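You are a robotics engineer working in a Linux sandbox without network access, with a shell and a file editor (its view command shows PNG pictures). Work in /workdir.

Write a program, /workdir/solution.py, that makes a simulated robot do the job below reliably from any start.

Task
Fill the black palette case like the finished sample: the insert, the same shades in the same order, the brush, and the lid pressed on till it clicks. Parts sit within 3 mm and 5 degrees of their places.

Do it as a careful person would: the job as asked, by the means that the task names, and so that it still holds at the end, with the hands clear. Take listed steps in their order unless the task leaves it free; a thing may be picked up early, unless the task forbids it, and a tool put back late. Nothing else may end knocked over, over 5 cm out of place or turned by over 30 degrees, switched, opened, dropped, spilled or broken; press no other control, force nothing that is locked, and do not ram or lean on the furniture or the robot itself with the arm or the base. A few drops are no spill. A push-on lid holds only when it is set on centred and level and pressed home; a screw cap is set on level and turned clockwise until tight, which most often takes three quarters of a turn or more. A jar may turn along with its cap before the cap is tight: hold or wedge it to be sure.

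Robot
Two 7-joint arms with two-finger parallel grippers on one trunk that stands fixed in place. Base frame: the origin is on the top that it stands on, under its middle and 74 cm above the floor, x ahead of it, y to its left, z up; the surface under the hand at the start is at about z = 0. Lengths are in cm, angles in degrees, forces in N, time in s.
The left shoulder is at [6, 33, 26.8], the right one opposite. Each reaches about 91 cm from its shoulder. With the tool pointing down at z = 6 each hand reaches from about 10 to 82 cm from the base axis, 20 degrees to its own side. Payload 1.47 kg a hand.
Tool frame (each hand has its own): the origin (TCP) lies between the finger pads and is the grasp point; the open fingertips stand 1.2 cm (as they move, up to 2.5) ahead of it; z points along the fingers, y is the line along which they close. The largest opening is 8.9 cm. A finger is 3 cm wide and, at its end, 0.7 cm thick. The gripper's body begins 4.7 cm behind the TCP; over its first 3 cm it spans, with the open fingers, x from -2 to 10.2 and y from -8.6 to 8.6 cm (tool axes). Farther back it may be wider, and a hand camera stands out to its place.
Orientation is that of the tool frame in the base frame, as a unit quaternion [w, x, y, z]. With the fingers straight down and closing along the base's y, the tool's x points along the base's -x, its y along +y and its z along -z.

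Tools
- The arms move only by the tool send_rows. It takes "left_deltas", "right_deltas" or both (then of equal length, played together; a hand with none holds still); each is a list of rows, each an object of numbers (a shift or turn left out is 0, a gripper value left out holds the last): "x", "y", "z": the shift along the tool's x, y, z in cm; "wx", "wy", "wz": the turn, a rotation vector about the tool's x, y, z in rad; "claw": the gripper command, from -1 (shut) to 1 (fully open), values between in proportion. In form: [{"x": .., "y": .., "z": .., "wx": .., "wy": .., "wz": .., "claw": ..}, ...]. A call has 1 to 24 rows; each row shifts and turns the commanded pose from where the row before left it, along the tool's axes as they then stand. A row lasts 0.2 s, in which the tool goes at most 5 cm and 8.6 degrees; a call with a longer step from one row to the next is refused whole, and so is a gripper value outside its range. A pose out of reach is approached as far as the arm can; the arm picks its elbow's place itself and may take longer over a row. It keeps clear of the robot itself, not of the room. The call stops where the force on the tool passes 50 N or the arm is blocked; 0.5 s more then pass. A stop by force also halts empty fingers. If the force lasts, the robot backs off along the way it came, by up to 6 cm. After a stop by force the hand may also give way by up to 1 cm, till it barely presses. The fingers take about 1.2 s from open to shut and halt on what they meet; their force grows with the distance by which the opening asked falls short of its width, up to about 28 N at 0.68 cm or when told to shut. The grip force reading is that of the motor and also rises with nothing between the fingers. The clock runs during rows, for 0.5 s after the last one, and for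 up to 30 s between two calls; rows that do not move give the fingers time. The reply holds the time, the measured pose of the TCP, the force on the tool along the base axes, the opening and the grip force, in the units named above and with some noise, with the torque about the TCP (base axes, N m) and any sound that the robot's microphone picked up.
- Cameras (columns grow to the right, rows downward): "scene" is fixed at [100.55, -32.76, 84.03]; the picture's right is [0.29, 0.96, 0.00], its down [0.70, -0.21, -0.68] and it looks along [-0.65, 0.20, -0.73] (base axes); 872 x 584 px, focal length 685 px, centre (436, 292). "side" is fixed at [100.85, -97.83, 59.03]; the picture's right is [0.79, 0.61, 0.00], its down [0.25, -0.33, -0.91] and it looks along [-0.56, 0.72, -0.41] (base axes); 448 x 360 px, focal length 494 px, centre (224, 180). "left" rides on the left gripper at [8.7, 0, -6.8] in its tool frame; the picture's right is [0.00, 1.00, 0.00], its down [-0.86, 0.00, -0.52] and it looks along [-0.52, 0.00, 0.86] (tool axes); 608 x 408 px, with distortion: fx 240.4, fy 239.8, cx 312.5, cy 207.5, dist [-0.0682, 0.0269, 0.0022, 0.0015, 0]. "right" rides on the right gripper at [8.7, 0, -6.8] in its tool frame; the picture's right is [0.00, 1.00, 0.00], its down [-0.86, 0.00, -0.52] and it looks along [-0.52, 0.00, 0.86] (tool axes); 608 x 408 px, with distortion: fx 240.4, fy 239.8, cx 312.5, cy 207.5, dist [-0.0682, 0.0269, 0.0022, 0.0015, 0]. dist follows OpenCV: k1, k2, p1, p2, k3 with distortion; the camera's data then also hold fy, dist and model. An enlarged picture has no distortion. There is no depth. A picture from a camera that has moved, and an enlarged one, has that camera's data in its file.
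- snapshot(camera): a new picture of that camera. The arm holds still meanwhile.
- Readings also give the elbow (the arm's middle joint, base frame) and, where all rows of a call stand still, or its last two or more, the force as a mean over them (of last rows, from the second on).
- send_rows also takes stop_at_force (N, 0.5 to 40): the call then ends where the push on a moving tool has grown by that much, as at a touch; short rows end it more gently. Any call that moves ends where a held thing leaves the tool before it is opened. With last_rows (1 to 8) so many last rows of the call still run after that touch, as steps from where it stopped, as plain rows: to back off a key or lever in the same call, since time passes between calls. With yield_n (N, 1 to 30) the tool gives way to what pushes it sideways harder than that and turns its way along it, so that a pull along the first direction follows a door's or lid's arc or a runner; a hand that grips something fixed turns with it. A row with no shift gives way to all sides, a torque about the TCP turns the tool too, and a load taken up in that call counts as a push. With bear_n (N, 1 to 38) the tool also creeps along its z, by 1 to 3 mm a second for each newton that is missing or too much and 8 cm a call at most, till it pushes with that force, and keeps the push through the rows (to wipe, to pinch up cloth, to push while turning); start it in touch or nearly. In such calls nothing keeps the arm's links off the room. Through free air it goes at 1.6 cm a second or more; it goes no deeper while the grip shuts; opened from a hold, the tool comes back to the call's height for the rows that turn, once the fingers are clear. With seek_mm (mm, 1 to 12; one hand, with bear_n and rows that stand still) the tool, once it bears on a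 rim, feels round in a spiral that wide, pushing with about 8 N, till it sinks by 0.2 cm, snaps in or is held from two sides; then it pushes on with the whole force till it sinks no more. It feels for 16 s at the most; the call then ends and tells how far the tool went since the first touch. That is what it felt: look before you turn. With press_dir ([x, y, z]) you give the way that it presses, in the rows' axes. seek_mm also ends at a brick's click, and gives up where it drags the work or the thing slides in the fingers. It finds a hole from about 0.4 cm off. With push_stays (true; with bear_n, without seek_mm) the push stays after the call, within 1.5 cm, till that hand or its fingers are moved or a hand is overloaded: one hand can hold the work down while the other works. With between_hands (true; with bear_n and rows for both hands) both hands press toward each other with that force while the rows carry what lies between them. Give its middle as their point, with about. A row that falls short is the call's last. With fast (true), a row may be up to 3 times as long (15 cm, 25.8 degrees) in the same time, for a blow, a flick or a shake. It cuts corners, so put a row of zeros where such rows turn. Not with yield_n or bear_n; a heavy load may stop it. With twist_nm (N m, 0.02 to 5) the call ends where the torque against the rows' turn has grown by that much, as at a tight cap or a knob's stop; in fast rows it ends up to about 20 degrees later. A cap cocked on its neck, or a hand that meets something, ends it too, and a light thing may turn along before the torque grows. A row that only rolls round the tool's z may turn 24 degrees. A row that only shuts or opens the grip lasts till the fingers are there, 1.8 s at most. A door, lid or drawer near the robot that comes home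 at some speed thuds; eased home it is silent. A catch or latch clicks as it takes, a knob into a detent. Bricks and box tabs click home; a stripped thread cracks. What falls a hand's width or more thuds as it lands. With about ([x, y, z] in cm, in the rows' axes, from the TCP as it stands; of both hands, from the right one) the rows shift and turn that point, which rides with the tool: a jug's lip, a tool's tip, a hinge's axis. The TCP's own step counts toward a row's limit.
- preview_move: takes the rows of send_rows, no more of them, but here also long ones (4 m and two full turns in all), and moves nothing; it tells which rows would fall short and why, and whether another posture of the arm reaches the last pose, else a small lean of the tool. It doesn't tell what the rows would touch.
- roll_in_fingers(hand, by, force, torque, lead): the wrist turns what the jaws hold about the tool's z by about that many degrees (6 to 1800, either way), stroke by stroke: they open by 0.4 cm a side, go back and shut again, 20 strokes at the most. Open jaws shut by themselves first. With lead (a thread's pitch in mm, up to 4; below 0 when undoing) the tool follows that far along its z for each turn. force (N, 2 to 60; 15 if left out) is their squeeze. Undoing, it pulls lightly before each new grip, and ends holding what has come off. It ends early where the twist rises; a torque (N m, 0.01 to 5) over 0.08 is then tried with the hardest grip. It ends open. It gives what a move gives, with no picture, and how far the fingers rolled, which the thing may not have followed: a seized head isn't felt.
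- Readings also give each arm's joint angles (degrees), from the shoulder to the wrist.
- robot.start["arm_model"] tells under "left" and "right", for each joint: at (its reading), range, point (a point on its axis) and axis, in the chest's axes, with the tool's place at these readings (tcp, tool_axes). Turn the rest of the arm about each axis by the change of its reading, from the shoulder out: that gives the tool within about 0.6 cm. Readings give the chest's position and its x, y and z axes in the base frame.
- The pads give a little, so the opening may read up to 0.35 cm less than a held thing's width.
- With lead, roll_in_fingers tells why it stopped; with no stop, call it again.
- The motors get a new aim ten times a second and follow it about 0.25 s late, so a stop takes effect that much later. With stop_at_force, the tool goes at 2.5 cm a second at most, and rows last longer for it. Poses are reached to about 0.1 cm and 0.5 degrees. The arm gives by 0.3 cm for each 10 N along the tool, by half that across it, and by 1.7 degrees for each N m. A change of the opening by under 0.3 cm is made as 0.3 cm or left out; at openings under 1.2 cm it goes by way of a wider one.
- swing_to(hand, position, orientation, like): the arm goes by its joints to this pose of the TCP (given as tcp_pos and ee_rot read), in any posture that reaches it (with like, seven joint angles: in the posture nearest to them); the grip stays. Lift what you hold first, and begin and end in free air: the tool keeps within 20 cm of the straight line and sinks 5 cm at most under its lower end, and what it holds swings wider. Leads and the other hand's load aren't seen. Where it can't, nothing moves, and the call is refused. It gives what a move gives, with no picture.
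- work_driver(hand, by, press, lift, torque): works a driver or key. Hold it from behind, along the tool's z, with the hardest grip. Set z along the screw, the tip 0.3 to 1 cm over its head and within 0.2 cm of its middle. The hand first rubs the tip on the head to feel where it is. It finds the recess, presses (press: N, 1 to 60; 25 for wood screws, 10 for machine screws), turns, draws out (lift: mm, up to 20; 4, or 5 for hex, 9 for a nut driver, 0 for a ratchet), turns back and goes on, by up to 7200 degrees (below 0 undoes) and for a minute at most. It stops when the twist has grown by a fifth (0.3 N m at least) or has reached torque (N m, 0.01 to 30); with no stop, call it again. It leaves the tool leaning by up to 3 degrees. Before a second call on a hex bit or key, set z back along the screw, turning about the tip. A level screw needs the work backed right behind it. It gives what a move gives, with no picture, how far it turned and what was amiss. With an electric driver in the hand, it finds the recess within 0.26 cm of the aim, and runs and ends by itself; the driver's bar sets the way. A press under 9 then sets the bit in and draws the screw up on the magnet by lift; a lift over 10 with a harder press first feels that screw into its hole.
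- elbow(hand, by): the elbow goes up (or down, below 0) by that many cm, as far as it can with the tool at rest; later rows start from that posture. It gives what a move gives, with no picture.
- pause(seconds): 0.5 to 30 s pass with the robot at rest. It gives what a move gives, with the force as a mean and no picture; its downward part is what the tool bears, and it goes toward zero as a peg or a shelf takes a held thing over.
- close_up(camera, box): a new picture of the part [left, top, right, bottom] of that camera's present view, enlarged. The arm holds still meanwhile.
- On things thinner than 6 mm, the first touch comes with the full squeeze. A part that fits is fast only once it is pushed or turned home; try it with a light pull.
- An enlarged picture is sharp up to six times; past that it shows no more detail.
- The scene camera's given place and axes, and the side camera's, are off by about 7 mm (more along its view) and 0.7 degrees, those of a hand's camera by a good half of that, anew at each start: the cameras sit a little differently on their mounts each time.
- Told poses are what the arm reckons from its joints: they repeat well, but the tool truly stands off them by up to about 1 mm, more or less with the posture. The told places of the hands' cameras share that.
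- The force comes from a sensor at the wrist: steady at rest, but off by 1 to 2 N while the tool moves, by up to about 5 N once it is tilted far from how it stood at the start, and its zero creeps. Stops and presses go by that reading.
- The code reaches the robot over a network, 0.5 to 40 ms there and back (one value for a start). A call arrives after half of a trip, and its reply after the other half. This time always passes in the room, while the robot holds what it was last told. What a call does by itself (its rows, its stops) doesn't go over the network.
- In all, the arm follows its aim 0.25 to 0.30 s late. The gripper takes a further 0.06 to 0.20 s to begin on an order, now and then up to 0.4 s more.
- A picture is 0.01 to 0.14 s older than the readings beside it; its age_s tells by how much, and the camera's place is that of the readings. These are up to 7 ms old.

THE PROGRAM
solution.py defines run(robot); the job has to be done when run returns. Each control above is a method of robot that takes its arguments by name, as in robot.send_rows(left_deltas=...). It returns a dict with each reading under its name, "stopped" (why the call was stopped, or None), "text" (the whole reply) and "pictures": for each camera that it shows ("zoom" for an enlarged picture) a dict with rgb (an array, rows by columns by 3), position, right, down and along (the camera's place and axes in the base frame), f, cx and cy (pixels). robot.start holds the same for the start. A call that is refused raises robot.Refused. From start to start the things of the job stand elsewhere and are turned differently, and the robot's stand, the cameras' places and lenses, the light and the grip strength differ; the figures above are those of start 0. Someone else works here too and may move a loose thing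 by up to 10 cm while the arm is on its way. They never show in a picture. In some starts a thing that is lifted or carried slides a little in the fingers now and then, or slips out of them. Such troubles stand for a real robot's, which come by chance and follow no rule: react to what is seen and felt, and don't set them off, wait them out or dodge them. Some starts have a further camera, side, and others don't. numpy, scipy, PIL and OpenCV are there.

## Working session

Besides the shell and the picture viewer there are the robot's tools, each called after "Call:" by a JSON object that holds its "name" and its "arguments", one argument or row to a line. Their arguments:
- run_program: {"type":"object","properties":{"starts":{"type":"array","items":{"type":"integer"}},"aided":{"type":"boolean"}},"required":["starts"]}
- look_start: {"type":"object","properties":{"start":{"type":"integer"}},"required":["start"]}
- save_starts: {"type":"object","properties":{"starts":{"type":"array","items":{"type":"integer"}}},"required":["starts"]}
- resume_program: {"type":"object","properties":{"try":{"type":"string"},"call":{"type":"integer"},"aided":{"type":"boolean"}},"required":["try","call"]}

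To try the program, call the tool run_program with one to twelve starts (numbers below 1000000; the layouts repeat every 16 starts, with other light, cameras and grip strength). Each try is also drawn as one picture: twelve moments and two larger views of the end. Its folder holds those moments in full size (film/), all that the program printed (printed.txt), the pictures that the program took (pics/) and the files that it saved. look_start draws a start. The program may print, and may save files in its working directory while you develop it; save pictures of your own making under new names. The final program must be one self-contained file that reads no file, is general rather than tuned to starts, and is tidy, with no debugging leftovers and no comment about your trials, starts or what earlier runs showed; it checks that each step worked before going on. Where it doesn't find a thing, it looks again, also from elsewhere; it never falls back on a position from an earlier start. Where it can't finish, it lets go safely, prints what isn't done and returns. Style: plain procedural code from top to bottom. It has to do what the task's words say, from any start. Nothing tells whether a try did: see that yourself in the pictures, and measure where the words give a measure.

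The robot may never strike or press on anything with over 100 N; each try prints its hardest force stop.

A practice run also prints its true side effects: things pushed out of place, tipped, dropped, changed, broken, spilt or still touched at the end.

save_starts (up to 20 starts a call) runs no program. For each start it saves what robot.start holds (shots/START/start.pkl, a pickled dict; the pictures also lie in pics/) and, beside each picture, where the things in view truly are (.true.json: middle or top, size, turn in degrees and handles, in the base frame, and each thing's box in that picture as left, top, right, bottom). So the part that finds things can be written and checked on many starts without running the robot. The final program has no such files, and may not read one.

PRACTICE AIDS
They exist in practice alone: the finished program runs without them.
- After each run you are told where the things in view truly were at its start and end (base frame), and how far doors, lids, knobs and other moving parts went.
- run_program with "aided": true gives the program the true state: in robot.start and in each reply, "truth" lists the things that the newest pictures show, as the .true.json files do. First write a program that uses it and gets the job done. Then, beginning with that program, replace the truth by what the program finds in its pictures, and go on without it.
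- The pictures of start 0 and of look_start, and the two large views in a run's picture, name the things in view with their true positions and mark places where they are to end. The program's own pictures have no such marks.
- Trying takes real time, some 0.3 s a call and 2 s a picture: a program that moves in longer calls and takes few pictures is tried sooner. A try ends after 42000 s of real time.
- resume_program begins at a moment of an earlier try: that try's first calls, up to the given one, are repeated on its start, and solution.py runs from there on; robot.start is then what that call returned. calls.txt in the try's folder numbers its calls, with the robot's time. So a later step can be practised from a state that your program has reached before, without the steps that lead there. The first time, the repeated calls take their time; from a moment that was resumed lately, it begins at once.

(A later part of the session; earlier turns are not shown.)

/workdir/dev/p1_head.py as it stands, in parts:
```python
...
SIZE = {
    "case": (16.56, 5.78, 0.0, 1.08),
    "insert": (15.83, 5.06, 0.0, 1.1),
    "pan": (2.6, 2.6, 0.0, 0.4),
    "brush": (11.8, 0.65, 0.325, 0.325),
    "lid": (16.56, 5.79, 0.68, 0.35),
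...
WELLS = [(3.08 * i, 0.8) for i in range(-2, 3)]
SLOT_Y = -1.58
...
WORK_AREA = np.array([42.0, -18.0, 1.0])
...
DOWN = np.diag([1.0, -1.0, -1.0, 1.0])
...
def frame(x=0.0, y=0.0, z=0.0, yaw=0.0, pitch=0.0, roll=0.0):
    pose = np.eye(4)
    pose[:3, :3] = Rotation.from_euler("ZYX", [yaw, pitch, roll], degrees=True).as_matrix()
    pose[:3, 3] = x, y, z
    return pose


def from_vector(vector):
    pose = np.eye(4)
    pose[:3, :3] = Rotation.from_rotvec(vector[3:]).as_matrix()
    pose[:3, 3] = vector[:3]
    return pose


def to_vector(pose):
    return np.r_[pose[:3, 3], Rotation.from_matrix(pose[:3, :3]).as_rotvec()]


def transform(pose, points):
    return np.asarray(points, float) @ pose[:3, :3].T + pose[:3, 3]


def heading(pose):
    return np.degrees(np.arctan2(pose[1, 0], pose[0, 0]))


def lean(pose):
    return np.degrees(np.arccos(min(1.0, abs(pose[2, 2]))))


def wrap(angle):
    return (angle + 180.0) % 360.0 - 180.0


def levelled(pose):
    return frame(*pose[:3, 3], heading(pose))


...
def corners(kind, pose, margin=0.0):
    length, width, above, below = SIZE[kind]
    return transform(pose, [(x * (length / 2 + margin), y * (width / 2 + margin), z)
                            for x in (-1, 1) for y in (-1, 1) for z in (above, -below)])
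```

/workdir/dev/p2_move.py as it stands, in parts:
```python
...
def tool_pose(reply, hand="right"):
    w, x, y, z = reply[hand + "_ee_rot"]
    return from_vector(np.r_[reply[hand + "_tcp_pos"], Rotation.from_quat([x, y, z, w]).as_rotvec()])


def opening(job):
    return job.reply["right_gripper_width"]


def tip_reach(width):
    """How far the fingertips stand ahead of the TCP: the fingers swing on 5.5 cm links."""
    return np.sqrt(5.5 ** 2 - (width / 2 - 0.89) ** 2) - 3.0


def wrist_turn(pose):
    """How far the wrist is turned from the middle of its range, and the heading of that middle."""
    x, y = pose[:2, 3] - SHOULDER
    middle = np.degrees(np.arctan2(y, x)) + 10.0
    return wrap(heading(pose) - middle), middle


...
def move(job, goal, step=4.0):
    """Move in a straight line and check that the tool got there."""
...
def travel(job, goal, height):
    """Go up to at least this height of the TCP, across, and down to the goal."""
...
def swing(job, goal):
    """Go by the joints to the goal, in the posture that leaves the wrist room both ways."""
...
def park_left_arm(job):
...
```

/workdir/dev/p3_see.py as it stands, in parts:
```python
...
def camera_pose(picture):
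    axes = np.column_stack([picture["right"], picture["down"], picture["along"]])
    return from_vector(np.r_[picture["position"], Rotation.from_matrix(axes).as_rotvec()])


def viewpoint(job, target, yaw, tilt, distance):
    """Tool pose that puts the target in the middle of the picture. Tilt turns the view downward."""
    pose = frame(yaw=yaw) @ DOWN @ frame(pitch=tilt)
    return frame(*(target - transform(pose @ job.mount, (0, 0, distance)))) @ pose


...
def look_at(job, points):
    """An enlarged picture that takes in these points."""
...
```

View /tmp/a.png

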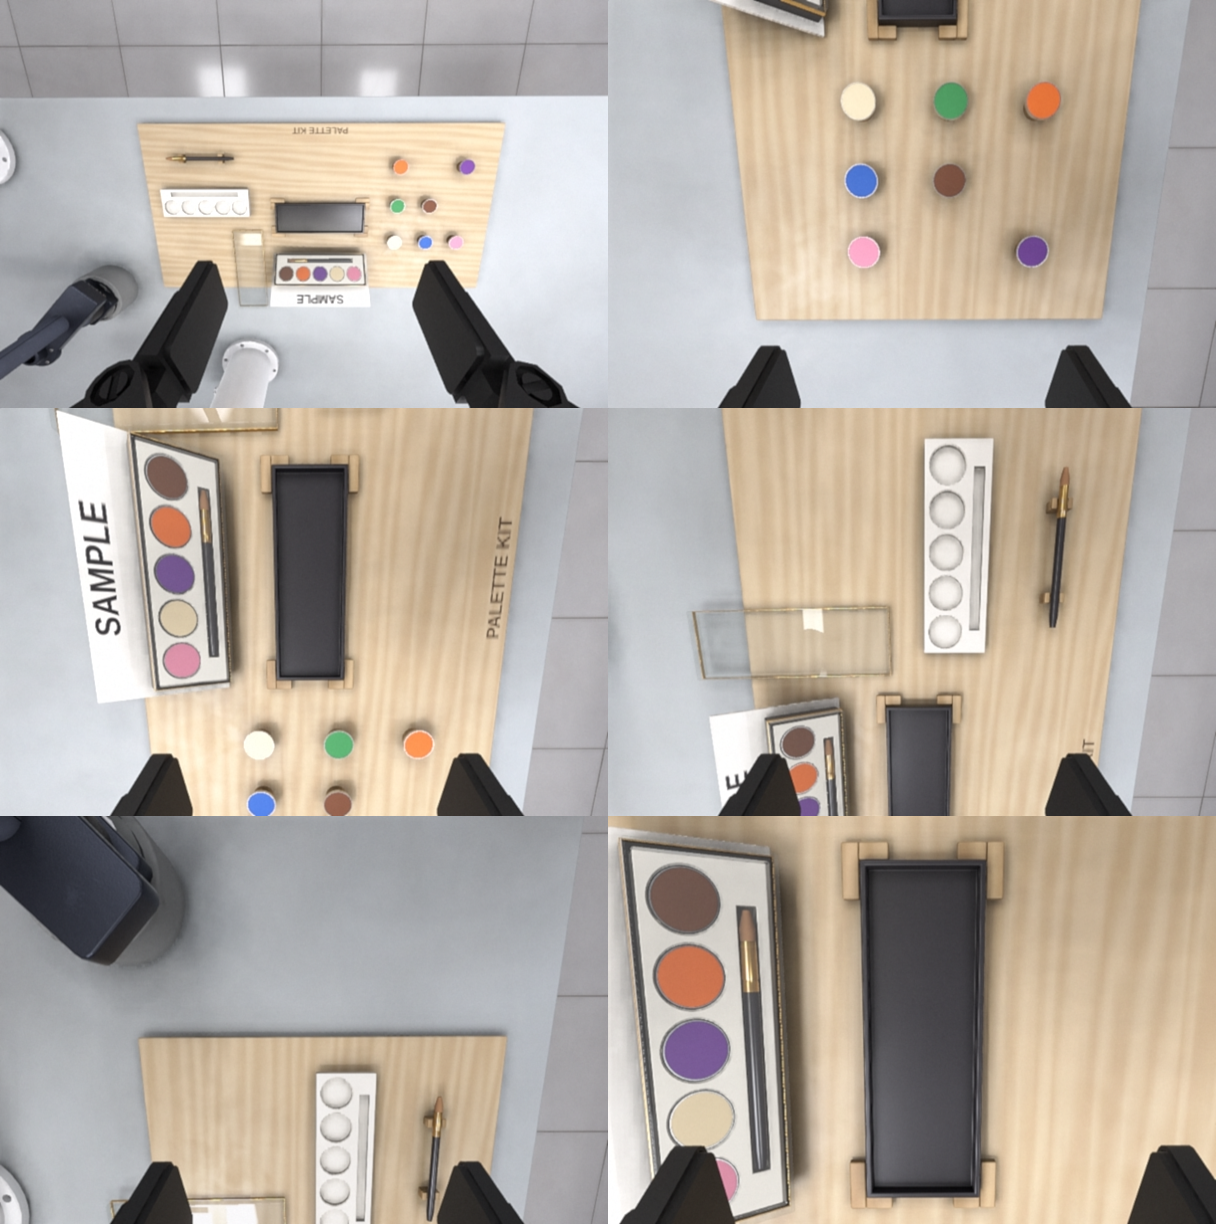

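```bash
cd /workdir; cat > dev/debug.py <<'E'


# ---- debug wrappers (development only)
import pickle as _pk, time as _tm
_LOG = open('log.txt', 'w'); _VIEWS = []; _FITS = []
np.set_printoptions(suppress=True, linewidth=200, precision=2)
def log(*a): print(*a, file=_LOG, flush=True)
def show(p): return 'None' if p is None else '(%.2f %.2f %.2f y%.1f t%.1f)' % (*p[:3, 3], heading(p), lean(p))
_take = take_picture
def take_picture(job, box):
    v = _take(job, box); v.n = len(_VIEWS); _VIEWS.append(v); return v
_fit = fit_part
def fit_part(job, views, kind, guess, *a, **k):
    p, q = _fit(job, views, kind, guess, *a, **k)
    _FITS.append(([v.n for v in views], kind, guess, p, q, job.correction, [v.load for v in views], a, k))
    log('    fit#%d' % (len(_FITS) - 1), kind, [v.n for v in views], 'from', show(guess), '->', show(p), 'q%.2f' % q)
    return p, q
_send = send
def send(job, goal, step=4.0, **o):
    ok = _send(job, goal, step, **o); r = job.reply
    e = to_vector(inv(tool_pose(r)) @ goal)
    extra = [l for l in r['text'].splitlines() if any(w in l.lower() for w in ('sound', 'click', 'thud', 'heard'))]
    log('  t%.0f send' % r['time_s'], show(goal), o or '', 'err', e[:3], np.degrees(e[3:]), 'F', r['right_wrist_force'], 'w', opening(job), r['stopped'] or '', *extra)
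    return ok
_open = set_opening
def set_opening(job, width):
    _open(job, width); log('  open %.2f ->' % width, opening(job), job.reply['right_grip_force'], 'F', job.reply['right_wrist_force'], show(tool_pose(job.reply)))
_run = run
def run(robot):
    try: _run(robot)
    finally:
        for v in _VIEWS: v.rgb = cv2.imencode('.png', v.rgb.astype(np.uint8))[1]
        _pk.dump(dict(views=_VIEWS, fits=_FITS), open('D.pkl', 'wb'))
        log('cpu', _tm.process_time())
E
cat > dev/ex5.py <<'E'
GRIP_DEPTH = {"insert": 0.45, "pan": 0.22, "brush": 0.47, "lid": 0.6}
def grip_pose(kind, pose, turn=0.0, shift=0.0):
    _, width, above, _ = SIZE[kind]
    return pose @ frame(x=shift, z=above - GRIP_DEPTH[kind] + tip_reach(width), yaw=turn) @ DOWN

def lower(job, goal, force, stage=0.25):
    for _ in range(30):
        error = to_vector(inv(tool_pose(job.reply)) @ goal)
        if error[2] < 0.04:
            return True
        step = 0.6 * error
        step[2] = min(error[2], stage)
        if not send(job, job.aim @ from_vector(step), 0.1, stop_at_force=force):
            return False
    return False

def survey(job, target, yaw, distance):
    travel(job, viewpoint(job, target, yaw, 20, distance), 12)
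    return [take_picture(job, (x, y, x + 228, y + 153)) for x in (0, 190, 380) for y in (20, 160)]

def run(robot):
    lens = robot.start["pictures"]["right"]
    job = SimpleNamespace(robot=robot, reply=robot.start, aim=tool_pose(robot.start), lens=lens, load=None,
                          mount=inv(tool_pose(robot.start)) @ camera_pose(lens), correction=np.eye(4))
    T = {t['name']: t for t in robot.start['truth']}
    _pk.dump(T, open('T.pkl', 'wb'))
    def tp(n, z): return frame(T[n]['centre'][0], T[n]['centre'][1], z, T[n]['yaw'])
    park_left_arm(job)
    swing(job, viewpoint(job, WORK_AREA, 45, 20, 44))
    survey(job, WORK_AREA, 45, 44)
    case = tp('palette case', 2.0)
    views = []
    for yaw, tilt, dist, side in ((90, 15, 24, 0), (135, 0, 16, 6), (135, 0, 16, -6), (45, 0, 20, 0), (-45, 20, 22, 0), (-45, 0, 16, -6), (-45, 0, 16, 6), (-45, 0, 16, 0)):
        travel(job, viewpoint(job, transform(case, (0, side, 0)), yaw, tilt, dist) if side <= 0 else viewpoint(job, transform(case, (0, side, 2.5)), yaw, tilt, dist), 11)
        views.append(look_at(job, corners('case', case, 1.5)))
    case, q = fit_part(job, views, 'case', case, 1.2, 2, 0.3, calibrate=True)
    log('true', show(tp('palette case', 2.0)), to_vector(job.correction))
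    case = levelled(case)
    set_opening(job, 5.0)
    touch = case @ frame(z=tip_reach(5.0), yaw=180) @ DOWN
    travel(job, frame(z=3) @ touch, 7)
    seen, q = fit_part(job, [look_at(job, corners('case', case, 1))], 'case', case, 0.3, 1, 0.3)
    move(job, frame(z=0.7) @ touch)
    send(job, frame(z=-0.5) @ touch, 0.1, stop_at_force=3)
    log(job.reply['text'])
    job.reply = robot.pause(seconds=0.5)
    dz = tool_pose(job.reply)[2, 3] - tip_reach(opening(job)) - seen[2, 3]
    log('touch dz', dz, job.reply['right_wrist_force'])
    job.correction = inv(job.mount) @ frame(z=-dz) @ job.mount @ job.correction
    case = frame(z=dz) @ levelled(seen)
    move(job, frame(z=6) @ touch)
    insert = case @ frame(z=0.2)
    todo = [('palette insert', 'insert', 2.0, frame(z=0.2))]
    todo += [(n + ' eyeshadow', 'pan', 2.5, frame(x, y, -0.05)) for n, (x, y) in zip(('pink', 'cream', 'purple', 'orange', 'brown'), WELLS)]
    todo += [('eye brush', 'brush', 2.1, frame(0, SLOT_Y, -0.33)), ('palette lid', 'lid', 1.27, frame(z=0.35))]
    for name, kind, z, seat in todo:
        log('=====', name)
        width = SIZE[kind][1]
        pose = tp(name, z)
        turn = min((0, 180), key=lambda a: abs(wrist_turn(grip_pose(kind, pose, a))[0]))
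        set_opening(job, width + 1.4)
        travel(job, frame(z=4) @ grip_pose(kind, pose, turn), 11)
        pose, q = fit_part(job, [look_at(job, corners(kind, pose, 1.2))], kind, pose, 0.4, 1, 2)
        pose = levelled(pose)
        grip = grip_pose(kind, pose, turn)
        send(job, frame(z=0.8) @ grip, 1.0, stop_at_force=5)
        lower(job, grip, 4)
        held = inv(tool_pose(job.reply)) @ pose
        set_opening(job, max(width - 0.8, 0))
        send(job, frame(z=3) @ job.aim, 0.5)
        big = kind in ('insert', 'lid')
        base = case if big else insert
        goal = base @ seat @ inv(held)
        stage = frame(z=3) @ (base @ frame(y=-7) @ inv(base) @ goal if big else goal)
        travel(job, stage, 8)
        tool = tool_pose(job.reply)
        view = look_at(job, corners(kind, tool @ held, 0.9))
        now, q = fit_part(job, [view], kind, tool @ held, 0.4, 0.3, 3)
        log('held moved', show(inv(tool @ held) @ now), 'in tool', show(inv(tool) @ now))
        held = inv(tool) @ now
        view = look_at(job, corners('case', base, 0.9))
        box = corners(kind, held, 0.2); view.load = box.min(0), box.max(0)
        base, q = fit_part(job, [view], 'case' if big else 'insert', base, 0.3, 0.5, 0.5)
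        base = levelled(base)
        if big: case = base
        else: insert = base
        if kind == 'pan': held = inv(tool) @ frame(*now[:3, 3], heading(base) + (0 if abs(wrap(heading(now) - heading(base))) < 90 else 180))
        if kind == 'brush': held = inv(tool) @ levelled(now)
        goal = base @ seat @ inv(held)
        move(job, frame(z=2.0) @ goal)
        ok = lower(job, frame(z=-0.1) @ goal, 3)
        job.reply = robot.pause(seconds=0.5)
        log('stopped above seat', show(inv(base @ seat) @ tool_pose(job.reply) @ held), ok, job.reply['right_wrist_force'])
        set_opening(job, width + 0.9)
        send(job, frame(z=4) @ job.aim, 0.5)
        view = look_at(job, corners(kind, base @ seat, 1.0))
        now, q = fit_part(job, [view], kind, base @ seat, 0.3, 0.5, 4)
        log('ends', show(inv(base @ seat) @ now))
        if kind == 'insert': insert = levelled(now)
    set_opening(job, 0)
    press = case @ frame(z=1.03 + tip_reach(0), yaw=180) @ DOWN
    travel(job, frame(z=0.7) @ press, 9)
    send(job, frame(z=-0.5) @ press, 0.1, stop_at_force=3)
    for f in (10, 18, 26, 32, 38):
        job.reply = robot.send_rows(right_deltas=[{'z': 0}] * 8, bear_n=f)
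        log(f, job.reply['text'])
        if 'click' in job.reply['text']: break
    job.aim = tool_pose(job.reply)
    move(job, frame(z=6) @ press)
    set_opening(job, 8)
    now, q = fit_part(job, [look_at(job, corners('lid', case, 1.0))], 'lid', case @ frame(z=0.35), 0.3, 0.5, 4)
    log('lid ends', show(inv(case) @ now))
    move(job, frame(z=20) @ press)
E
sed -i 's/^POWDER_RADIUS = .*/POWDER_RADIUS = 1.256/' dev/p1_head.py
cat dev/p1_head.py dev/p2_move.py dev/p3_see.py dev/ex5.py dev/debug.py > solution.py
```

```text
(no output)
```

Call:
{"name": "run_program", "arguments": {
  "starts": [0],
  "aided": true
}}

```text
start 0: the program ran to its end; ended at 388 s after 352 calls; force stops 0; side effects: none; picture: runs/008_start0/film.png
truly, at the start (base frame, cm): palette insert middle [22.3, 5.8, 1.5], turned -42.0 degrees; pink eyeshadow middle [52.6, -37.2, 2.3], turned 135.0 degrees; cream eyeshadow middle [44.4, -29.1, 2.3], turned 135.0 degrees; purple eyeshadow middle [62.4, -27.3, 2.3], turned 135.0 degrees; orange eyeshadow middle [54.3, -19.2, 2.3], turned 135.0 degrees; brown eyeshadow middle [53.5, -28.3, 2.3], turned 135.0 degrees; eye brush middle [30.6, 6.6, 2.1], turned 135.0 degrees; palette lid middle [13.7, -6.2, 1.4], turned 43.0 degrees; blue eyeshadow middle [48.5, -33.2, 2.3], turned 135.0 degrees; finished sample middle [30.1, -23.6, 3.9], turned 135.0 degrees; green eyeshadow middle [49.4, -24.2, 2.3], turned 135.0 degrees; palette case middle [37.7, -16.0, 1.5], turned 135.0 degrees; palette kit board middle [38.4, -15.3, 1.1], turned 135.0 degrees
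truly, at the end (base frame, cm): palette insert middle [37.7, -16.0, 2.1], turned 135.0 degrees; pink eyeshadow middle [52.8, -37.0, 2.3], turned 138.0 degrees; cream eyeshadow middle [44.8, -28.8, 2.3], turned 137.0 degrees; purple eyeshadow middle [62.7, -27.1, 2.3], turned 139.0 degrees; orange eyeshadow middle [54.2, -19.2, 2.3], turned 135.0 degrees; brown eyeshadow middle [32.8, -12.1, 2.5], turned 136.0 degrees; eye brush middle [38.7, -14.8, 2.5], turned 135.0 degrees; palette lid middle [37.7, -16.0, 2.5], turned 135.0 degrees; palette case middle [37.7, -16.0, 1.5], turned 135.0 degrees; finished sample middle [30.8, -24.2, 3.9], turned 133.0 degrees; palette kit board middle [38.4, -15.3, 1.1], turned 135.0 degrees; green eyeshadow middle [49.4, -24.2, 2.3], turned 135.0 degrees; blue eyeshadow middle [48.5, -33.2, 2.3], turned 135.0 degrees
```

```bash
cd /workdir; ls runs/008_start0; grep -v ' send ' runs/008_start0/log.txt | cut -c1-260 | head -150
```

```text
D.pkl
T.pkl
calls.txt
film
film.png
log.txt
pics
printed.txt
solution.py
    fit#0 case [6, 7, 8, 9, 10, 11, 12, 13] from (37.70 -16.00 2.00 y135.0 t0.0) -> (37.66 -16.05 1.86 y135.1 t0.1) q0.78
true (37.70 -16.00 2.00 y135.0 t0.0) [ 0.07 -0.01  0.59  0.01  0.    0.  ]
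  open 5.00 -> 4.99 0.1 F [0.1, 0.1, 0.1] (37.37 -15.74 9.08 y-44.9 t0.3)
    fit#1 case [14] from (37.66 -16.05 1.86 y135.1 t0.0) -> (37.65 -16.02 1.88 y135.1 t0.0) q0.98
time_s: 48.7
left_tcp_pos: [35.01, 33.0, 29.99]
left_ee_rot: [0.0, 0.26, 0.966, 0.001]
left_wrist_force: [-0.1, 0.0, -0.2]
left_torque: [0.01, -0.03, 0.01]
left_gripper_width: 8.88
left_grip_force: 0.0
left_joint angles: [61.0, -54.5, -39.2, 135.6, -31.1, 91.5, -175.4]
left_elbow: [-1.47, 53.4, 47.08]
right_tcp_pos: [37.76, -15.96, 4.31]
right_ee_rot: [-0.001, 0.924, -0.383, 0.0]
right_wrist_force: [-0.1, 0.2, 0.6]
right_torque: [-0.02, 0.01, 0.0]
right_gripper_width: 4.99
right_grip_force: 0.0
right_joint angles: [23.0, 1.4, 5.1, 151.6, -0.2, 27.0, 73.3]
right_elbow: [11.31, -30.3, 55.99]
right joints allow a turn about the tool's z of: [100.0, -240.0]
chest position: [-0.0, -0.01, 26.8]
chest axes: [[1.0, 0.0, 0.0], [0.0, 1.0, 0.0], [0.0, 0.0, 1.0]]
stopped in row 10 (right hand): the force on the tool changed by as much as was asked; the commanded pose now lies on the row's line, as far along as the tool got
touch dz 0.16649890101204146 [-0.1, 0.2, 0.5]
===== palette insert
  open 6.46 -> 6.48 0.1 F [0.1, 0.1, -0.1] (37.64 -16.11 10.11 y-45.0 t0.3)
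    fit#2 insert [15] from (22.30 5.80 2.00 y-42.0 t0.0) -> (22.29 5.80 2.13 y-42.0 t0.2) q1.00
  open 4.26 -> 5.08 27.2 F [0.0, 0.0, 0.3] (22.31 5.83 3.90 y137.9 t0.3)
    fit#3 insert [16] from (42.57 -11.16 5.31 y135.3 t0.2) -> (42.52 -11.30 5.31 y135.3 t0.4) q0.96
held moved (-0.05 0.13 0.00 y-0.1 t0.2) in tool (0.06 0.10 1.77 y180.0 t0.5)
    fit#4 case [17] from (37.65 -16.02 2.05 y135.1 t0.0) -> (37.71 -16.01 2.05 y135.0 t0.0) q0.00
stopped above seat (-0.03 -0.03 0.82 y0.1 t0.2) False [0.0, 0.0, 0.2]
  open 5.96 -> 6.04 0.1 F [0.0, 0.1, 0.1] (37.79 -15.91 4.84 y-45.4 t0.7)
    fit#5 insert [18] from (37.71 -16.01 2.25 y135.0 t0.0) -> (37.74 -16.07 2.82 y135.2 t3.0) q0.45
ends (-0.06 0.02 0.57 y0.3 t3.0)
===== pink eyeshadow
  open 4.00 -> 4.04 0.0 F [0.0, 0.3, -0.1] (37.74 -15.88 8.78 y-45.4 t0.7)
    fit#6 pan [19] from (52.60 -37.20 2.50 y135.0 t0.0) -> (52.54 -37.23 2.58 y135.0 t0.1) q0.96
  open 1.80 -> 1.8 0.0 F [-0.2, -0.3, 3.4] (52.63 -37.26 5.02 y-45.0 t0.4)
    fit#7 pan [20] from (41.44 -21.02 5.79 y134.9 t0.3) -> (41.62 -21.14 5.91 y134.8 t1.8) q0.00
held moved (-0.21 -0.05 0.12 y-0.1 t2.1) in tool (0.16 -0.04 2.14 y-179.8 t2.4)
    fit#8 insert [21] from (37.74 -16.07 2.82 y135.2 t0.0) -> (37.73 -16.05 3.03 y134.7 t0.1) q1.00
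stopped above seat (-0.00 -0.01 0.38 y-0.0 t0.2) False [-0.2, 0.1, 0.4]
  open 3.50 -> 3.52 0.1 F [-0.1, 0.2, 0.1] (41.36 -20.88 5.49 y-45.0 t0.4)
    fit#9 pan [22] from (41.50 -20.99 2.98 y134.7 t0.0) -> (41.96 -21.38 3.85 y134.7 t1.9) q0.93
ends (-0.61 -0.05 0.87 y0.0 t1.9)
===== cream eyeshadow
  open 4.00 -> 4.04 0.0 F [0.2, 0.0, -0.1] (41.33 -20.82 9.44 y-45.0 t0.4)
    fit#10 pan [23] from (44.40 -29.10 2.50 y135.0 t0.0) -> (44.41 -29.13 2.61 y135.0 t0.2) q0.91
  open 1.80 -> 1.88 0.0 F [0.1, 0.2, 1.0] (44.35 -29.14 5.03 y-44.8 t0.2)
    fit#11 pan [24] from (39.27 -18.87 6.05 y135.2 t0.5) -> (39.58 -18.89 6.10 y135.0 t0.2) q0.56
held moved (-0.24 -0.20 0.04 y-0.1 t0.7) in tool (0.28 -0.29 2.19 y-179.8 t0.4)
    fit#12 insert [25] from (37.73 -16.05 3.03 y134.7 t0.0) -> (37.77 -16.03 3.04 y134.7 t0.1) q1.00
stopped above seat (-0.05 0.02 0.33 y-0.0 t0.3) False [0.0, 0.2, 0.5]
  open 3.50 -> 3.44 0.0 F [0.1, 0.1, 0.4] (38.98 -18.82 5.51 y-44.8 t0.5)
    fit#13 pan [26] from (39.37 -18.79 2.99 y134.7 t0.0) -> (39.74 -19.17 3.87 y134.7 t1.8) q0.85
ends (-0.54 -0.00 0.88 y0.0 t1.8)
===== purple eyeshadow
  open 4.00 -> 3.96 0.1 F [0.0, 0.2, 0.1] (38.91 -18.78 9.48 y-44.8 t0.5)
    fit#14 pan [27] from (62.40 -27.30 2.50 y135.0 t0.0) -> (62.40 -27.32 2.56 y135.0 t0.1) q1.00
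  open 1.80 -> 1.76 0.5 F [1.3, 0.4, 2.9] (62.50 -27.28 4.97 y-44.7 t0.6)
    fit#15 pan [28] from (37.17 -16.55 6.00 y135.0 t0.2) -> (37.35 -16.76 6.04 y135.1 t0.8) q0.00
held moved (-0.27 0.02 0.04 y0.1 t1.1) in tool (0.27 0.04 2.20 y-179.8 t1.2)
    fit#16 insert [29] from (37.77 -16.03 3.04 y134.7 t0.0) -> (37.74 -16.02 3.06 y134.7 t0.2) q1.00
stopped above seat (-0.02 0.03 0.29 y0.4 t0.1) False [0.0, 0.1, 0.5]
  open 3.50 -> 3.44 0.0 F [0.0, 0.1, 0.4] (36.98 -16.41 5.50 y-44.3 t0.5)
    fit#17 pan [30] from (37.17 -16.59 3.01 y134.7 t0.0) -> (37.55 -16.94 3.87 y134.7 t2.0) q0.94
ends (-0.52 -0.02 0.86 y0.0 t2.0)
===== orange eyeshadow
  open 4.00 -> 3.96 0.0 F [-0.1, 0.3, 0.1] (36.91 -16.44 9.41 y-44.3 t0.5)
    fit#18 pan [31] from (54.30 -19.20 2.50 y135.0 t0.0) -> (54.27 -19.20 2.56 y135.0 t0.2) q1.00
  open 1.80 -> 1.8 0.0 F [0.6, 0.3, 3.6] (54.40 -19.14 5.03 y-45.2 t0.3)
    fit#19 pan [32] from (35.02 -14.41 6.07 y134.5 t0.5) -> (35.12 -14.54 6.09 y134.4 t0.4) q0.00
held moved (-0.16 0.02 0.02 y-0.1 t0.9) in tool (0.14 0.02 2.27 y179.9 t0.8)
    fit#20 insert [33] from (37.74 -16.02 3.06 y134.7 t0.0) -> (37.73 -16.01 3.10 y134.7 t0.2) q1.00
stopped above seat (-0.02 -0.01 0.21 y-0.1 t0.3) False [-0.2, 0.1, 0.5]
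  open 3.50 -> 3.52 0.1 F [0.0, 0.3, 0.2] (34.90 -14.25 5.52 y-45.8 t0.6)
    fit#21 pan [34] from (34.99 -14.38 3.05 y134.7 t0.0) -> (35.38 -14.74 3.89 y134.8 t1.8) q0.85
ends (-0.53 -0.02 0.84 y0.0 t1.8)
===== brown eyeshadow
  open 4.00 -> 4.0 0.0 F [0.1, 0.3, 0.1] (34.94 -14.23 9.47 y-45.8 t0.6)
    fit#22 pan [35] from (53.50 -28.30 2.50 y135.0 t0.0) -> (53.46 -28.25 2.54 y135.0 t0.2) q1.00
  open 1.80 -> 2.59 27.3 F [-0.1, 0.3, 0.3] (53.50 -28.29 4.69 y-45.1 t0.1)
    fit#23 pan [36] from (32.76 -12.16 6.02 y135.1 t0.3) -> (32.74 -12.20 6.12 y135.0 t0.1) q0.96
held moved (-0.01 0.04 0.10 y-0.1 t0.3) in tool (-0.04 0.06 2.15 y180.0 t0.4)
    fit#24 insert [37] from (37.73 -16.01 3.10 y134.7 t0.0) -> (37.61 -15.89 3.12 y134.7 t0.2) q0.00
stopped above seat (-0.02 -0.03 0.29 y0.0 t0.0) False [-0.2, 0.3, 0.6]
  open 3.50 -> 3.44 0.0 F [-0.1, 0.2, 0.3] (32.83 -12.06 5.51 y-44.6 t0.5)
    fit#25 pan [38] from (32.71 -12.08 3.07 y134.7 t0.0) -> (32.75 -12.02 2.98 y134.9 t0.1) q0.97
ends (0.01 -0.07 -0.09 y0.1 t0.1)
===== eye brush
  open 2.05 -> 2.04 0.0 F [-0.2, 0.1, 0.1] (32.82 -12.10 9.42 y-44.6 t0.5)
    fit#26 brush [39] from (30.60 6.60 2.10 y135.0 t0.0) -> (30.71 6.42 1.94 y135.1 t0.9) q0.71
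  open 0.00 -> 0.68 26.9 F [0.3, 0.6, 0.5] (30.71 6.42 4.27 y135.1 t0.3)
    fit#27 brush [40] from (38.76 -14.78 5.75 y135.1 t0.0) -> (38.71 -14.85 5.72 y135.1 t0.4) q1.00
held moved (-0.02 0.09 -0.03 y0.0 t0.4) in tool (-0.01 -0.07 2.28 y-0.0 t0.3)
    fit#28 insert [41] from (37.61 -15.89 3.12 y134.7 t0.0) -> (37.69 -15.90 3.07 y134.8 t0.1) q0.99
stopped above seat (0.01 0.01 0.43 y-0.2 t0.0) False [0.0, 0.2, 0.7]
  open 1.55 -> 1.6 0.0 F [-0.1, 0.0, 1.2] (38.84 -14.72 5.47 y135.2 t0.3)
    fit#29 brush [42] from (38.81 -14.79 2.74 y134.8 t0.0) -> (38.67 -14.69 3.18 y134.2 t0.1) q0.69
ends (0.17 0.02 0.44 y-0.7 t0.1)
===== palette lid
  open 7.19 -> 7.25 0.0 F [-0.1, 0.1, 0.3] (38.84 -14.68 9.45 y135.1 t0.4)
    fit#30 lid [43] from (13.70 -6.20 1.27 y43.0 t0.0) -> (13.69 -6.22 1.44 y43.2 t0.5) q0.99
  open 4.99 -> 5.8 27.8 F [0.0, 0.8, 0.3] (13.72 -6.20 3.59 y43.5 t0.0)
    fit#31 lid [44] from (42.66 -11.13 5.43 y135.0 t0.0) -> (42.59 -11.19 5.43 y134.7 t0.7) q0.82
held moved (0.01 0.10 -0.00 y-0.3 t0.7) in tool (-0.03 -0.09 2.15 y0.1 t0.7)
    fit#32 case [45] from (37.71 -16.01 2.05 y135.0 t0.0) -> (37.78 -15.96 2.05 y135.2 t0.2) q0.00
stopped above seat (0.02 0.00 0.60 y-0.0 t0.2) False [-0.2, 0.1, 0.8]
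  open 6.69 -> 6.72 0.0 F [0.0, 0.1, 0.3] (37.80 -15.84 5.15 y135.3 t0.5)
    fit#33 lid [46] from (37.78 -15.96 2.40 y135.2 t0.0) -> (37.81 -15.83 2.59 y134.6 t1.1) q0.12
ends (0.07 -0.11 0.19 y-0.6 t1.1)
  open 0.00 -> 0.0 20.4 F [-0.1, 0.1, 0.0] (37.83 -15.80 9.08 y135.3 t0.5)
10 time_s: 372.3
left_tcp_pos: [35.01, 33.0, 29.99]
left_ee_rot: [0.0, 0.26, 0.966, 0.001]
left_wrist_force: [0.1, -0.1, 0.0]
left_mean force: [-0.05, -0.18, -0.06]
left_torque: [0.03, 0.02, 0.01]
left_gripper_width: 8.88
left_grip_force: 0.0
left_joint angles: [60.9, -54.5, -39.2, 135.6, -31.1, 91.5, -175.4]
left_elbow: [-1.6, 53.4, 47.1]
right_tcp_pos: [37.89, -15.83, 5.78]
right_ee_rot: [0.0, 0.925, -0.38, -0.001]
right_wrist_force: [-1.7, -2.1, 8.5]
right_mean force: [-2.56, -1.93, 9.15]
right_torque: [-0.05, 0.05, 0.01]
right_gripper_width: 0.0
right_grip_force: 22.2
right_joint angles: [6.6, -1.1, 21.8, 150.9, 1.0, 30.2, 72.3]
right_elbow: [10.0, -30.61, 56.21]
right joints allow a turn about the tool's z of: [100.0, -240.0]
chest position: [-0.0, -0.01, 26.8]
chest axes: [[1.0, 0.0, 0.0001], [0.0, 1.0, 0.0], [-0.0001, 0.0, 1.0]]
18 time_s: 374.4
left_tcp_pos: [35.0, 33.0, 29.99]
left_ee_rot: [0.0, 0.26, 0.966, 0.001]
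left_wrist_force: [0.0, -0.2, 0.0]
left_mean force: [-0.04, -0.18, -0.05]
left_torque: [0.03, 0.01, 0.01]
left_gripper_width: 8.88
left_grip_force: 0.0
left_joint angles: [60.9, -54.5, -39.2, 135.6, -31.1, 91.5, -175.4]
left_elbow: [-1.6, 53.4, 47.1]
right_tcp_pos: [37.93, -15.79, 5.57]
right_ee_rot: [-0.001, 0.925, -0.38, 0.0]
right_wrist_force: [-4.9, -1.9, 17.7]
```

View /workdir/runs/008_start0/film.png

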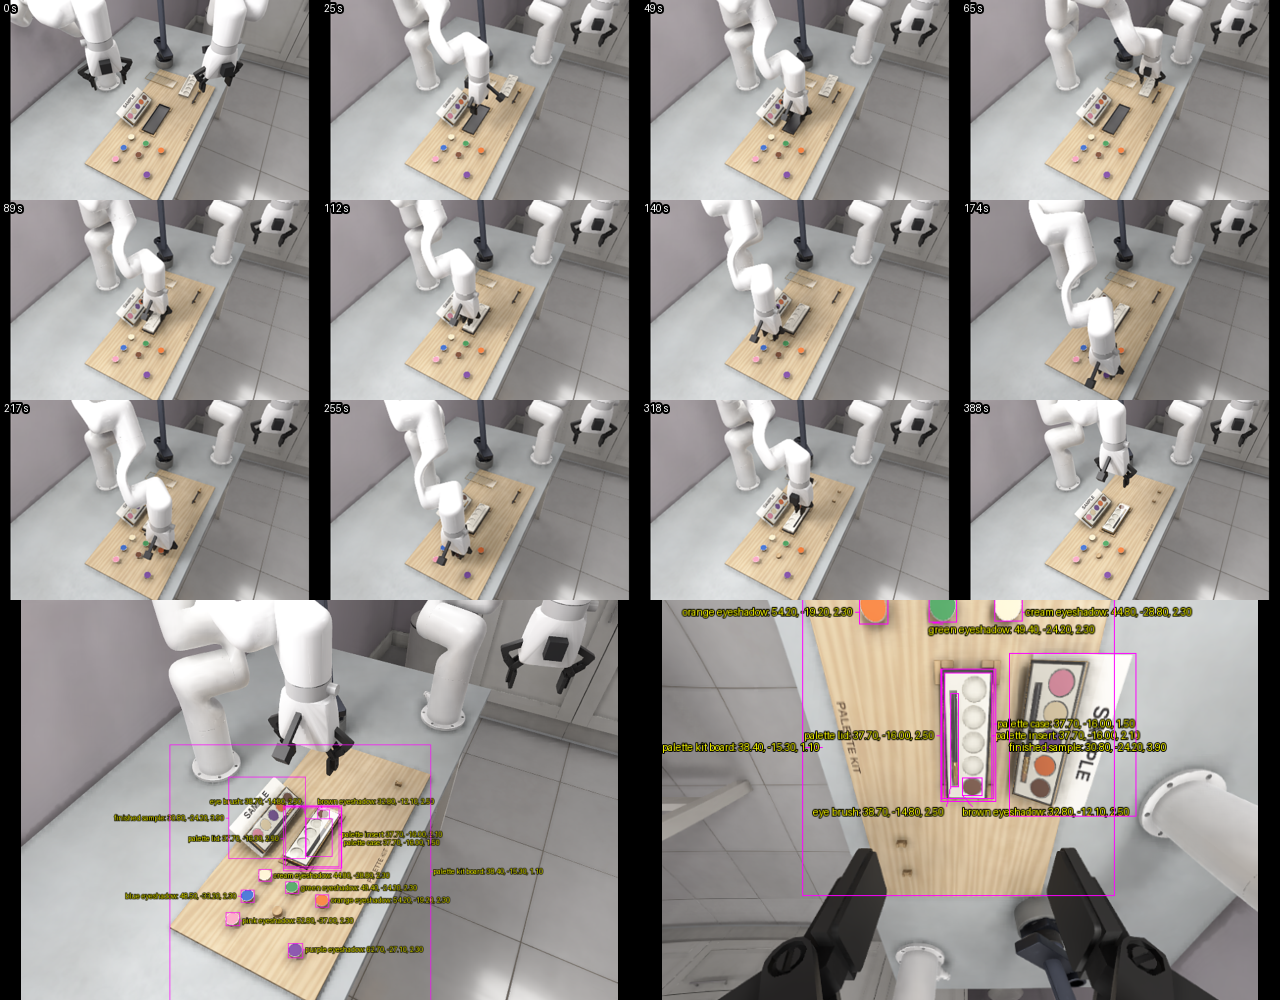

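```bash
cd /workdir; grep -v '^left_\|^chest\|^right_[ejt]\|^right joints' runs/008_start0/log.txt | cut -c1-230 | sed -n '14,88p'
```

```text
  t40 send (37.35 -15.75 8.97 y-45.0 t0.0)  err [0.   0.02 0.1 ] [-0.15 -0.06  0.08] F [0.1, 0.1, 0.1] w 8.88 
    fit#0 case [6, 7, 8, 9, 10, 11, 12, 13] from (37.70 -16.00 2.00 y135.0 t0.0) -> (37.66 -16.05 1.86 y135.1 t0.1) q0.78
true (37.70 -16.00 2.00 y135.0 t0.0) [ 0.07 -0.01  0.59  0.01  0.    0.  ]
  open 5.00 -> 4.99 0.1 F [0.1, 0.1, 0.1] (37.37 -15.74 9.08 y-44.9 t0.3)
  t44 send (37.66 -16.05 7.12 y-44.9 t0.0)  err [-0.02  0.07  0.01] [ 0.   -0.   -0.16] F [0.6, 0.1, -0.1] w 4.99 
    fit#1 case [14] from (37.66 -16.05 1.86 y135.1 t0.0) -> (37.65 -16.02 1.88 y135.1 t0.0) q0.98
  t46 send (37.66 -16.05 4.82 y-44.9 t0.0)  err [-0.05  0.06  0.09] [-0.11  0.04 -0.05] F [-0.1, 0.2, 0.3] w 4.99 
  t49 send (37.66 -16.05 3.62 y-44.9 t0.0) {'stop_at_force': 3} err [-0.    0.13  0.69] [-0.11  0.04 -0.16] F [-0.1, 0.2, 0.6] w 4.99 stopped in row 10 (right hand): the force on the tool changed by as much as was asked; the comma
time_s: 48.7
right_wrist_force: [-0.1, 0.2, 0.6]
right_gripper_width: 4.99
right_grip_force: 0.0
stopped in row 10 (right hand): the force on the tool changed by as much as was asked; the commanded pose now lies on the row's line, as far along as the tool got
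touch dz 0.16649890101204146 [-0.1, 0.2, 0.5]
  t51 send (37.66 -16.05 10.12 y-44.9 t0.0)  err [-0.02 -0.07 -0.01] [-0.26 -0.02 -0.16] F [0.0, -0.1, 0.1] w 4.99 
===== palette insert
  open 6.46 -> 6.48 0.1 F [0.1, 0.1, -0.1] (37.64 -16.11 10.11 y-45.0 t0.3)
  t54 send (37.66 -16.05 11.00 y-44.9 t0.0)  err [ 0.02 -0.13  0.  ] [-0.26 -0.02 -0.16] F [0.1, 0.0, -0.1] w 6.48 
  t59 send (22.30 5.80 11.00 y138.0 t0.0)  err [0.01 0.04 0.02] [ 0.15  0.07 -0.09] F [0.1, 0.0, 0.0] w 6.48 
  t60 send (22.30 5.80 7.80 y138.0 t0.0)  err [0.03 0.05 0.03] [ 0.15  0.07 -0.31] F [0.3, 0.1, 0.2] w 6.48 
    fit#2 insert [15] from (22.30 5.80 2.00 y-42.0 t0.0) -> (22.29 5.80 2.13 y-42.0 t0.2) q1.00
  t62 send (22.29 5.80 4.73 y138.0 t0.0) {'stop_at_force': 5} err [0.05 0.11 0.  ] [ 0.15  0.07 -0.3 ] F [0.2, -0.1, 0.0] w 6.48 
  t64 send (22.31 5.87 4.48 y138.2 t0.1) {'stop_at_force': 4} err [ 0.07  0.08 -0.01] [ 0.11 -0.22 -0.02] F [-0.1, 0.3, -0.2] w 6.48 
  t65 send (22.30 5.90 4.23 y138.1 t0.2) {'stop_at_force': 4} err [0.06 0.08 0.03] [ 0.13 -0.37  0.08] F [0.0, 0.1, 0.2] w 6.48 
  t66 send (22.30 5.90 3.98 y138.0 t0.3) {'stop_at_force': 4} err [0.07 0.09 0.06] [ 0.27 -0.2   0.18] F [0.0, 0.2, -0.1] w 6.48 
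  t67 send (22.30 5.91 3.86 y137.9 t0.3) {'stop_at_force': 4} err [0.06 0.05 0.04] [0.08 0.07 0.02] F [0.2, 0.2, -0.1] w 6.48 
  open 4.26 -> 5.08 27.2 F [0.0, 0.0, 0.3] (22.31 5.83 3.90 y137.9 t0.3)
  t72 send (22.30 5.91 6.86 y137.9 t0.3)  err [0.04 0.07 0.08] [0.08 0.07 0.02] F [-0.1, 0.2, -0.4] w 5.08 
  t72 send (22.30 5.91 8.00 y137.9 t0.3)  err [0.03 0.1  0.09] [0.08 0.07 0.02] F [0.1, 0.1, -0.4] w 5.08 
  t77 send (42.57 -11.08 8.00 y-45.0 t0.3)  err [-0.05 -0.09  0.09] [-0.19 -0.16  0.04] F [0.1, 0.1, -0.3] w 5.08 
  t78 send (42.57 -11.08 7.02 y-45.0 t0.3)  err [-0.06 -0.09  0.06] [-0.19 -0.16  0.19] F [0.0, 0.2, -0.4] w 5.08 
    fit#3 insert [16] from (42.57 -11.16 5.31 y135.3 t0.2) -> (42.52 -11.30 5.31 y135.3 t0.4) q0.96
held moved (-0.05 0.13 0.00 y-0.1 t0.2) in tool (0.06 0.10 1.77 y180.0 t0.5)
    fit#4 case [17] from (37.65 -16.02 2.05 y135.1 t0.0) -> (37.71 -16.01 2.05 y135.0 t0.0) q0.00
  t81 send (37.75 -15.91 6.02 y-45.1 t0.5)  err [ 0.01 -0.08  0.09] [ 0.06 -0.08 -0.21] F [0.3, 0.3, 0.1] w 5.08 
  t82 send (37.79 -15.88 5.77 y-44.9 t0.6) {'stop_at_force': 3} err [-0.01 -0.09  0.07] [ 0.2  -0.17 -0.24] F [0.1, 0.2, -0.3] w 5.08 
  t83 send (37.80 -15.86 5.52 y-44.9 t0.7) {'stop_at_force': 3} err [-0.   -0.14  0.16] [ 0.02 -0.01 -0.05] F [0.0, 0.2, -0.3] w 5.08 
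  t84 send (37.83 -15.83 5.27 y-45.0 t0.6) {'stop_at_force': 3} err [-0.   -0.1   0.08] [-0.05  0.05  0.04] F [0.0, 0.1, -0.1] w 5.08 
  t86 send (37.83 -15.84 5.02 y-45.1 t0.5) {'stop_at_force': 3} err [-0.   -0.1   0.16] [-0.11  0.12  0.13] F [0.0, 0.2, -0.1] w 5.08 
  t87 send (37.82 -15.85 4.77 y-45.1 t0.4) {'stop_at_force': 3} err [-0.01 -0.07  0.14] [-0.18  0.19  0.22] F [0.1, 0.2, -0.2] w 5.08 
  t88 send (37.80 -15.85 4.52 y-45.2 t0.3) {'stop_at_force': 3} err [-0.03 -0.05  0.32] [-0.24  0.26  0.31] F [-0.1, -0.1, 0.2] w 5.08 stopped in row 3 (right hand): the force on the tool changed by as much as was asked; the comma
stopped above seat (-0.03 -0.03 0.82 y0.1 t0.2) False [0.0, 0.0, 0.2]
  open 5.96 -> 6.04 0.1 F [0.0, 0.1, 0.1] (37.79 -15.91 4.84 y-45.4 t0.7)
  t93 send (37.79 -15.91 8.84 y-44.9 t0.6)  err [ 0.05  0.01 -0.02] [-0.05 -0.11 -0.47] F [-0.1, 0.3, 0.0] w 6.04 
    fit#5 insert [18] from (37.71 -16.01 2.25 y135.0 t0.0) -> (37.74 -16.07 2.82 y135.2 t3.0) q0.45
ends (-0.06 0.02 0.57 y0.3 t3.0)
===== pink eyeshadow
  open 4.00 -> 4.04 0.0 F [0.0, 0.3, -0.1] (37.74 -15.88 8.78 y-45.4 t0.7)
  t97 send (37.79 -15.91 11.00 y-44.9 t0.6)  err [-0.   -0.11 -0.03] [-0.05 -0.11 -0.47] F [0.0, 0.4, -0.1] w 4.04 
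  t99 send (52.60 -37.20 11.00 y-45.0 t0.0)  err [-0.06 -0.19  0.04] [ 0.04  0.11 -0.18] F [0.0, 0.0, 0.0] w 4.04 
  t100 send (52.60 -37.20 8.76 y-45.0 t0.0)  err [-0.13 -0.23  0.09] [-0.    0.   -0.28] F [0.0, 0.4, 0.2] w 4.04 
    fit#6 pan [19] from (52.60 -37.20 2.50 y135.0 t0.0) -> (52.54 -37.23 2.58 y135.0 t0.1) q0.96
  t102 send (52.54 -37.23 5.64 y-45.0 t0.0) {'stop_at_force': 5} err [-0.02 -0.17  0.08] [-0.    0.   -0.18] F [0.0, 0.1, -0.1] w 4.04 
  t104 send (52.60 -37.15 5.39 y-44.9 t0.0) {'stop_at_force': 4} err [ 0.05 -0.18  0.07] [-0.    0.   -0.29] F [-0.1, 0.1, 0.1] w 4.04 
  t105 send (52.66 -37.14 5.14 y-44.8 t0.0) {'stop_at_force': 4} err [-0.02 -0.18  0.11] [-0.    0.   -0.39] F [-0.1, 0.2, 0.2] w 4.04 
  t106 send (52.66 -37.12 4.89 y-44.7 t0.0) {'stop_at_force': 4} err [-0.03 -0.19  0.13] [-0.   0.  -0.5] F [-0.1, 0.2, -0.1] w 4.04 
  t107 send (52.66 -37.09 4.72 y-44.6 t0.0) {'stop_at_force': 4} err [-0.06 -0.17  0.12] [ 0.27 -0.24 -0.35] F [0.1, 0.3, 0.2] w 4.04 
  open 1.80 -> 1.8 0.0 F [-0.2, -0.3, 3.4] (52.63 -37.26 5.02 y-45.0 t0.4)
  t111 send (52.66 -37.09 7.72 y-44.6 t0.0)  err [ 0.03 -0.18  0.08] [ 0.17 -0.19 -0.35] F [0.0, 0.3, 0.0] w 1.84 
  t112 send (41.59 -20.99 8.03 y-44.7 t0.4)  err [ 0.06 -0.11  0.02] [ 0.02 -0.25 -0.33] F [0.0, 0.3, -0.1] w 1.84 
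    fit#7 pan [20] from (41.44 -21.02 5.79 y134.9 t0.3) -> (41.62 -21.14 5.91 y134.8 t1.8) q0.00
held moved (-0.21 -0.05 0.12 y-0.1 t2.1) in tool (0.16 -0.04 2.14 y-179.8 t2.4)
    fit#8 insert [21] from (37.74 -16.07 2.82 y135.2 t0.0) -> (37.73 -16.05 3.03 y134.7 t0.1) q1.00
  t115 send (41.35 -20.88 7.12 y-45.0 t0.6)  err [-0.03 -0.1   0.03] [ 0.23 -0.34 -0.36] F [-0.1, -0.1, 0.2] w 1.84 
  t116 send (41.37 -20.81 6.87 y-44.8 t0.3) {'stop_at_force': 3} err [-0.   -0.08  0.02] [ 0.22 -0.61 -0.58] F [-0.1, 0.2, 0.1] w 1.84 
  t117 send (41.38 -20.80 6.62 y-44.6 t0.1) {'stop_at_force': 3} err [ 0.01 -0.09  0.  ] [ 0.23 -0.34 -0.43] F [-0.1, 0.2, 0.3] w 1.84 
  t118 send (41.41 -20.81 6.37 y-44.6 t0.1) {'stop_at_force': 3} err [ 0.04 -0.09  0.04] [ 0.26 -0.28 -0.43] F [-0.1, 0.1, 0.2] w 1.84 
  t120 send (41.42 -20.82 6.12 y-44.6 t0.2) {'stop_at_force': 3} err [-0.05 -0.05  0.07] [ 0.18 -0.17 -0.43] F [0.2, 0.3, 0.2] w 1.84 
  t121 send (41.38 -20.82 5.87 y-44.6 t0.3) {'stop_at_force': 3} err [-0.06 -0.06  0.07] [ 0.14 -0.08 -0.43] F [-0.1, 0.2, 0.1] w 1.84 
  t122 send (41.36 -20.80 5.62 y-44.6 t0.4) {'stop_at_force': 3} err [-0.07 -0.06  0.07] [ 0.21 -0.03 -0.43] F [0.1, 0.1, 0.1] w 1.84 
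  t123 send (41.35 -20.80 5.37 y-44.6 t0.4) {'stop_at_force': 3} err [-0.06 -0.06  0.13] [ 0.13  0.07 -0.43] F [0.1, 0.1, 0.5] w 1.84 
  t124 send (41.35 -20.80 5.12 y-44.6 t0.5) {'stop_at_force': 3} err [-0.06 -0.06  0.38] [ 0.09  0.16 -0.43] F [-0.2, 0.0, 0.7] w 1.84 stopped in row 2 (right hand): the force on the tool changed by as much as was asked; the comma
stopped above seat (-0.00 -0.01 0.38 y-0.0 t0.2) False [-0.2, 0.1, 0.4]
  open 3.50 -> 3.52 0.1 F [-0.1, 0.2, 0.1] (41.36 -20.88 5.49 y-45.0 t0.4)
  t129 send (41.35 -20.88 9.50 y-45.0 t0.4)  err [ 0.06  0.04 -0.04] [0. 0. 0.] F [0.2, 0.0, 0.0] w 3.52 
```

```bash
cd /workdir; grep -v '^left_\|^chest\|^right_[ej]\|^right_torque\|^right joints\|^right_grip' runs/008_start0/log.txt | cut -c1-230 | tail -32
```

```text
  open 0.00 -> 0.0 20.4 F [-0.1, 0.1, 0.0] (37.83 -15.80 9.08 y135.3 t0.5)
  t368 send (37.78 -15.96 9.00 y-44.8 t0.0)  err [ 0.01  0.14 -0.1 ] [ 0.04  0.11 -0.  ] F [-0.2, 0.1, 0.5] w 0.0 
  t368 send (37.78 -15.96 6.21 y-44.8 t0.0)  err [ 0.1   0.09 -0.15] [0.04 0.11 0.1 ] F [-0.1, 0.0, 0.5] w 0.0 
  t370 send (37.78 -15.96 5.01 y-44.8 t0.0) {'stop_at_force': 3} err [0.02 0.16 0.86] [0.04 0.11 0.1 ] F [-0.4, -0.1, 1.6] w 0.0 stopped in row 6 (right hand): the force on the tool changed by as much as was asked; the commanded p
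10 time_s: 372.3
right_tcp_pos: [37.89, -15.83, 5.78]
right_wrist_force: [-1.7, -2.1, 8.5]
right_mean force: [-2.56, -1.93, 9.15]
18 time_s: 374.4
right_tcp_pos: [37.93, -15.79, 5.57]
right_wrist_force: [-4.9, -1.9, 17.7]
right_mean force: [-4.73, -2.19, 16.32]
26 time_s: 376.5
right_tcp_pos: [37.87, -15.82, 5.46]
right_wrist_force: [-9.2, -5.9, 26.2]
right_mean force: [-8.68, -5.09, 25.56]
heard: snap
32 time_s: 378.6
right_tcp_pos: [37.88, -15.82, 5.45]
right_wrist_force: [-12.0, -5.6, 30.8]
right_mean force: [-12.31, -5.93, 31.74]
38 time_s: 380.7
right_tcp_pos: [37.89, -15.82, 5.44]
right_wrist_force: [-13.0, -8.0, 37.6]
right_mean force: [-13.07, -7.96, 37.3]
  t382 send (37.78 -15.96 11.51 y-44.8 t0.0)  err [ 0.13 -0.11 -1.48] [-0.36  0.02 -0.26] F [-0.2, 0.1, 0.2] w 0.0 
  t382 send (37.78 -15.96 11.51 y-44.8 t0.0)  err [-0.04  0.02  0.02] [-0.02 -0.36  0.1 ] F [0.0, 0.2, 0.5] w 0.0 
  open 8.00 -> 8.0 0.1 F [-0.3, 0.1, 0.3] (37.82 -15.96 11.51 y-44.7 t0.3)
    fit#34 lid [47] from (37.78 -15.96 2.40 y135.2 t0.0) -> (37.72 -16.09 2.66 y135.2 t1.1) q0.15
lid ends (-0.05 0.14 0.61 y-0.0 t1.1)
  t388 send (37.78 -15.96 25.51 y-44.8 t0.0)  err [-0.01  0.01  0.02] [-0.02 -0.36  0.21] F [-0.3, 0.1, 0.2] w 8.0 
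cpu 4.976557377
```

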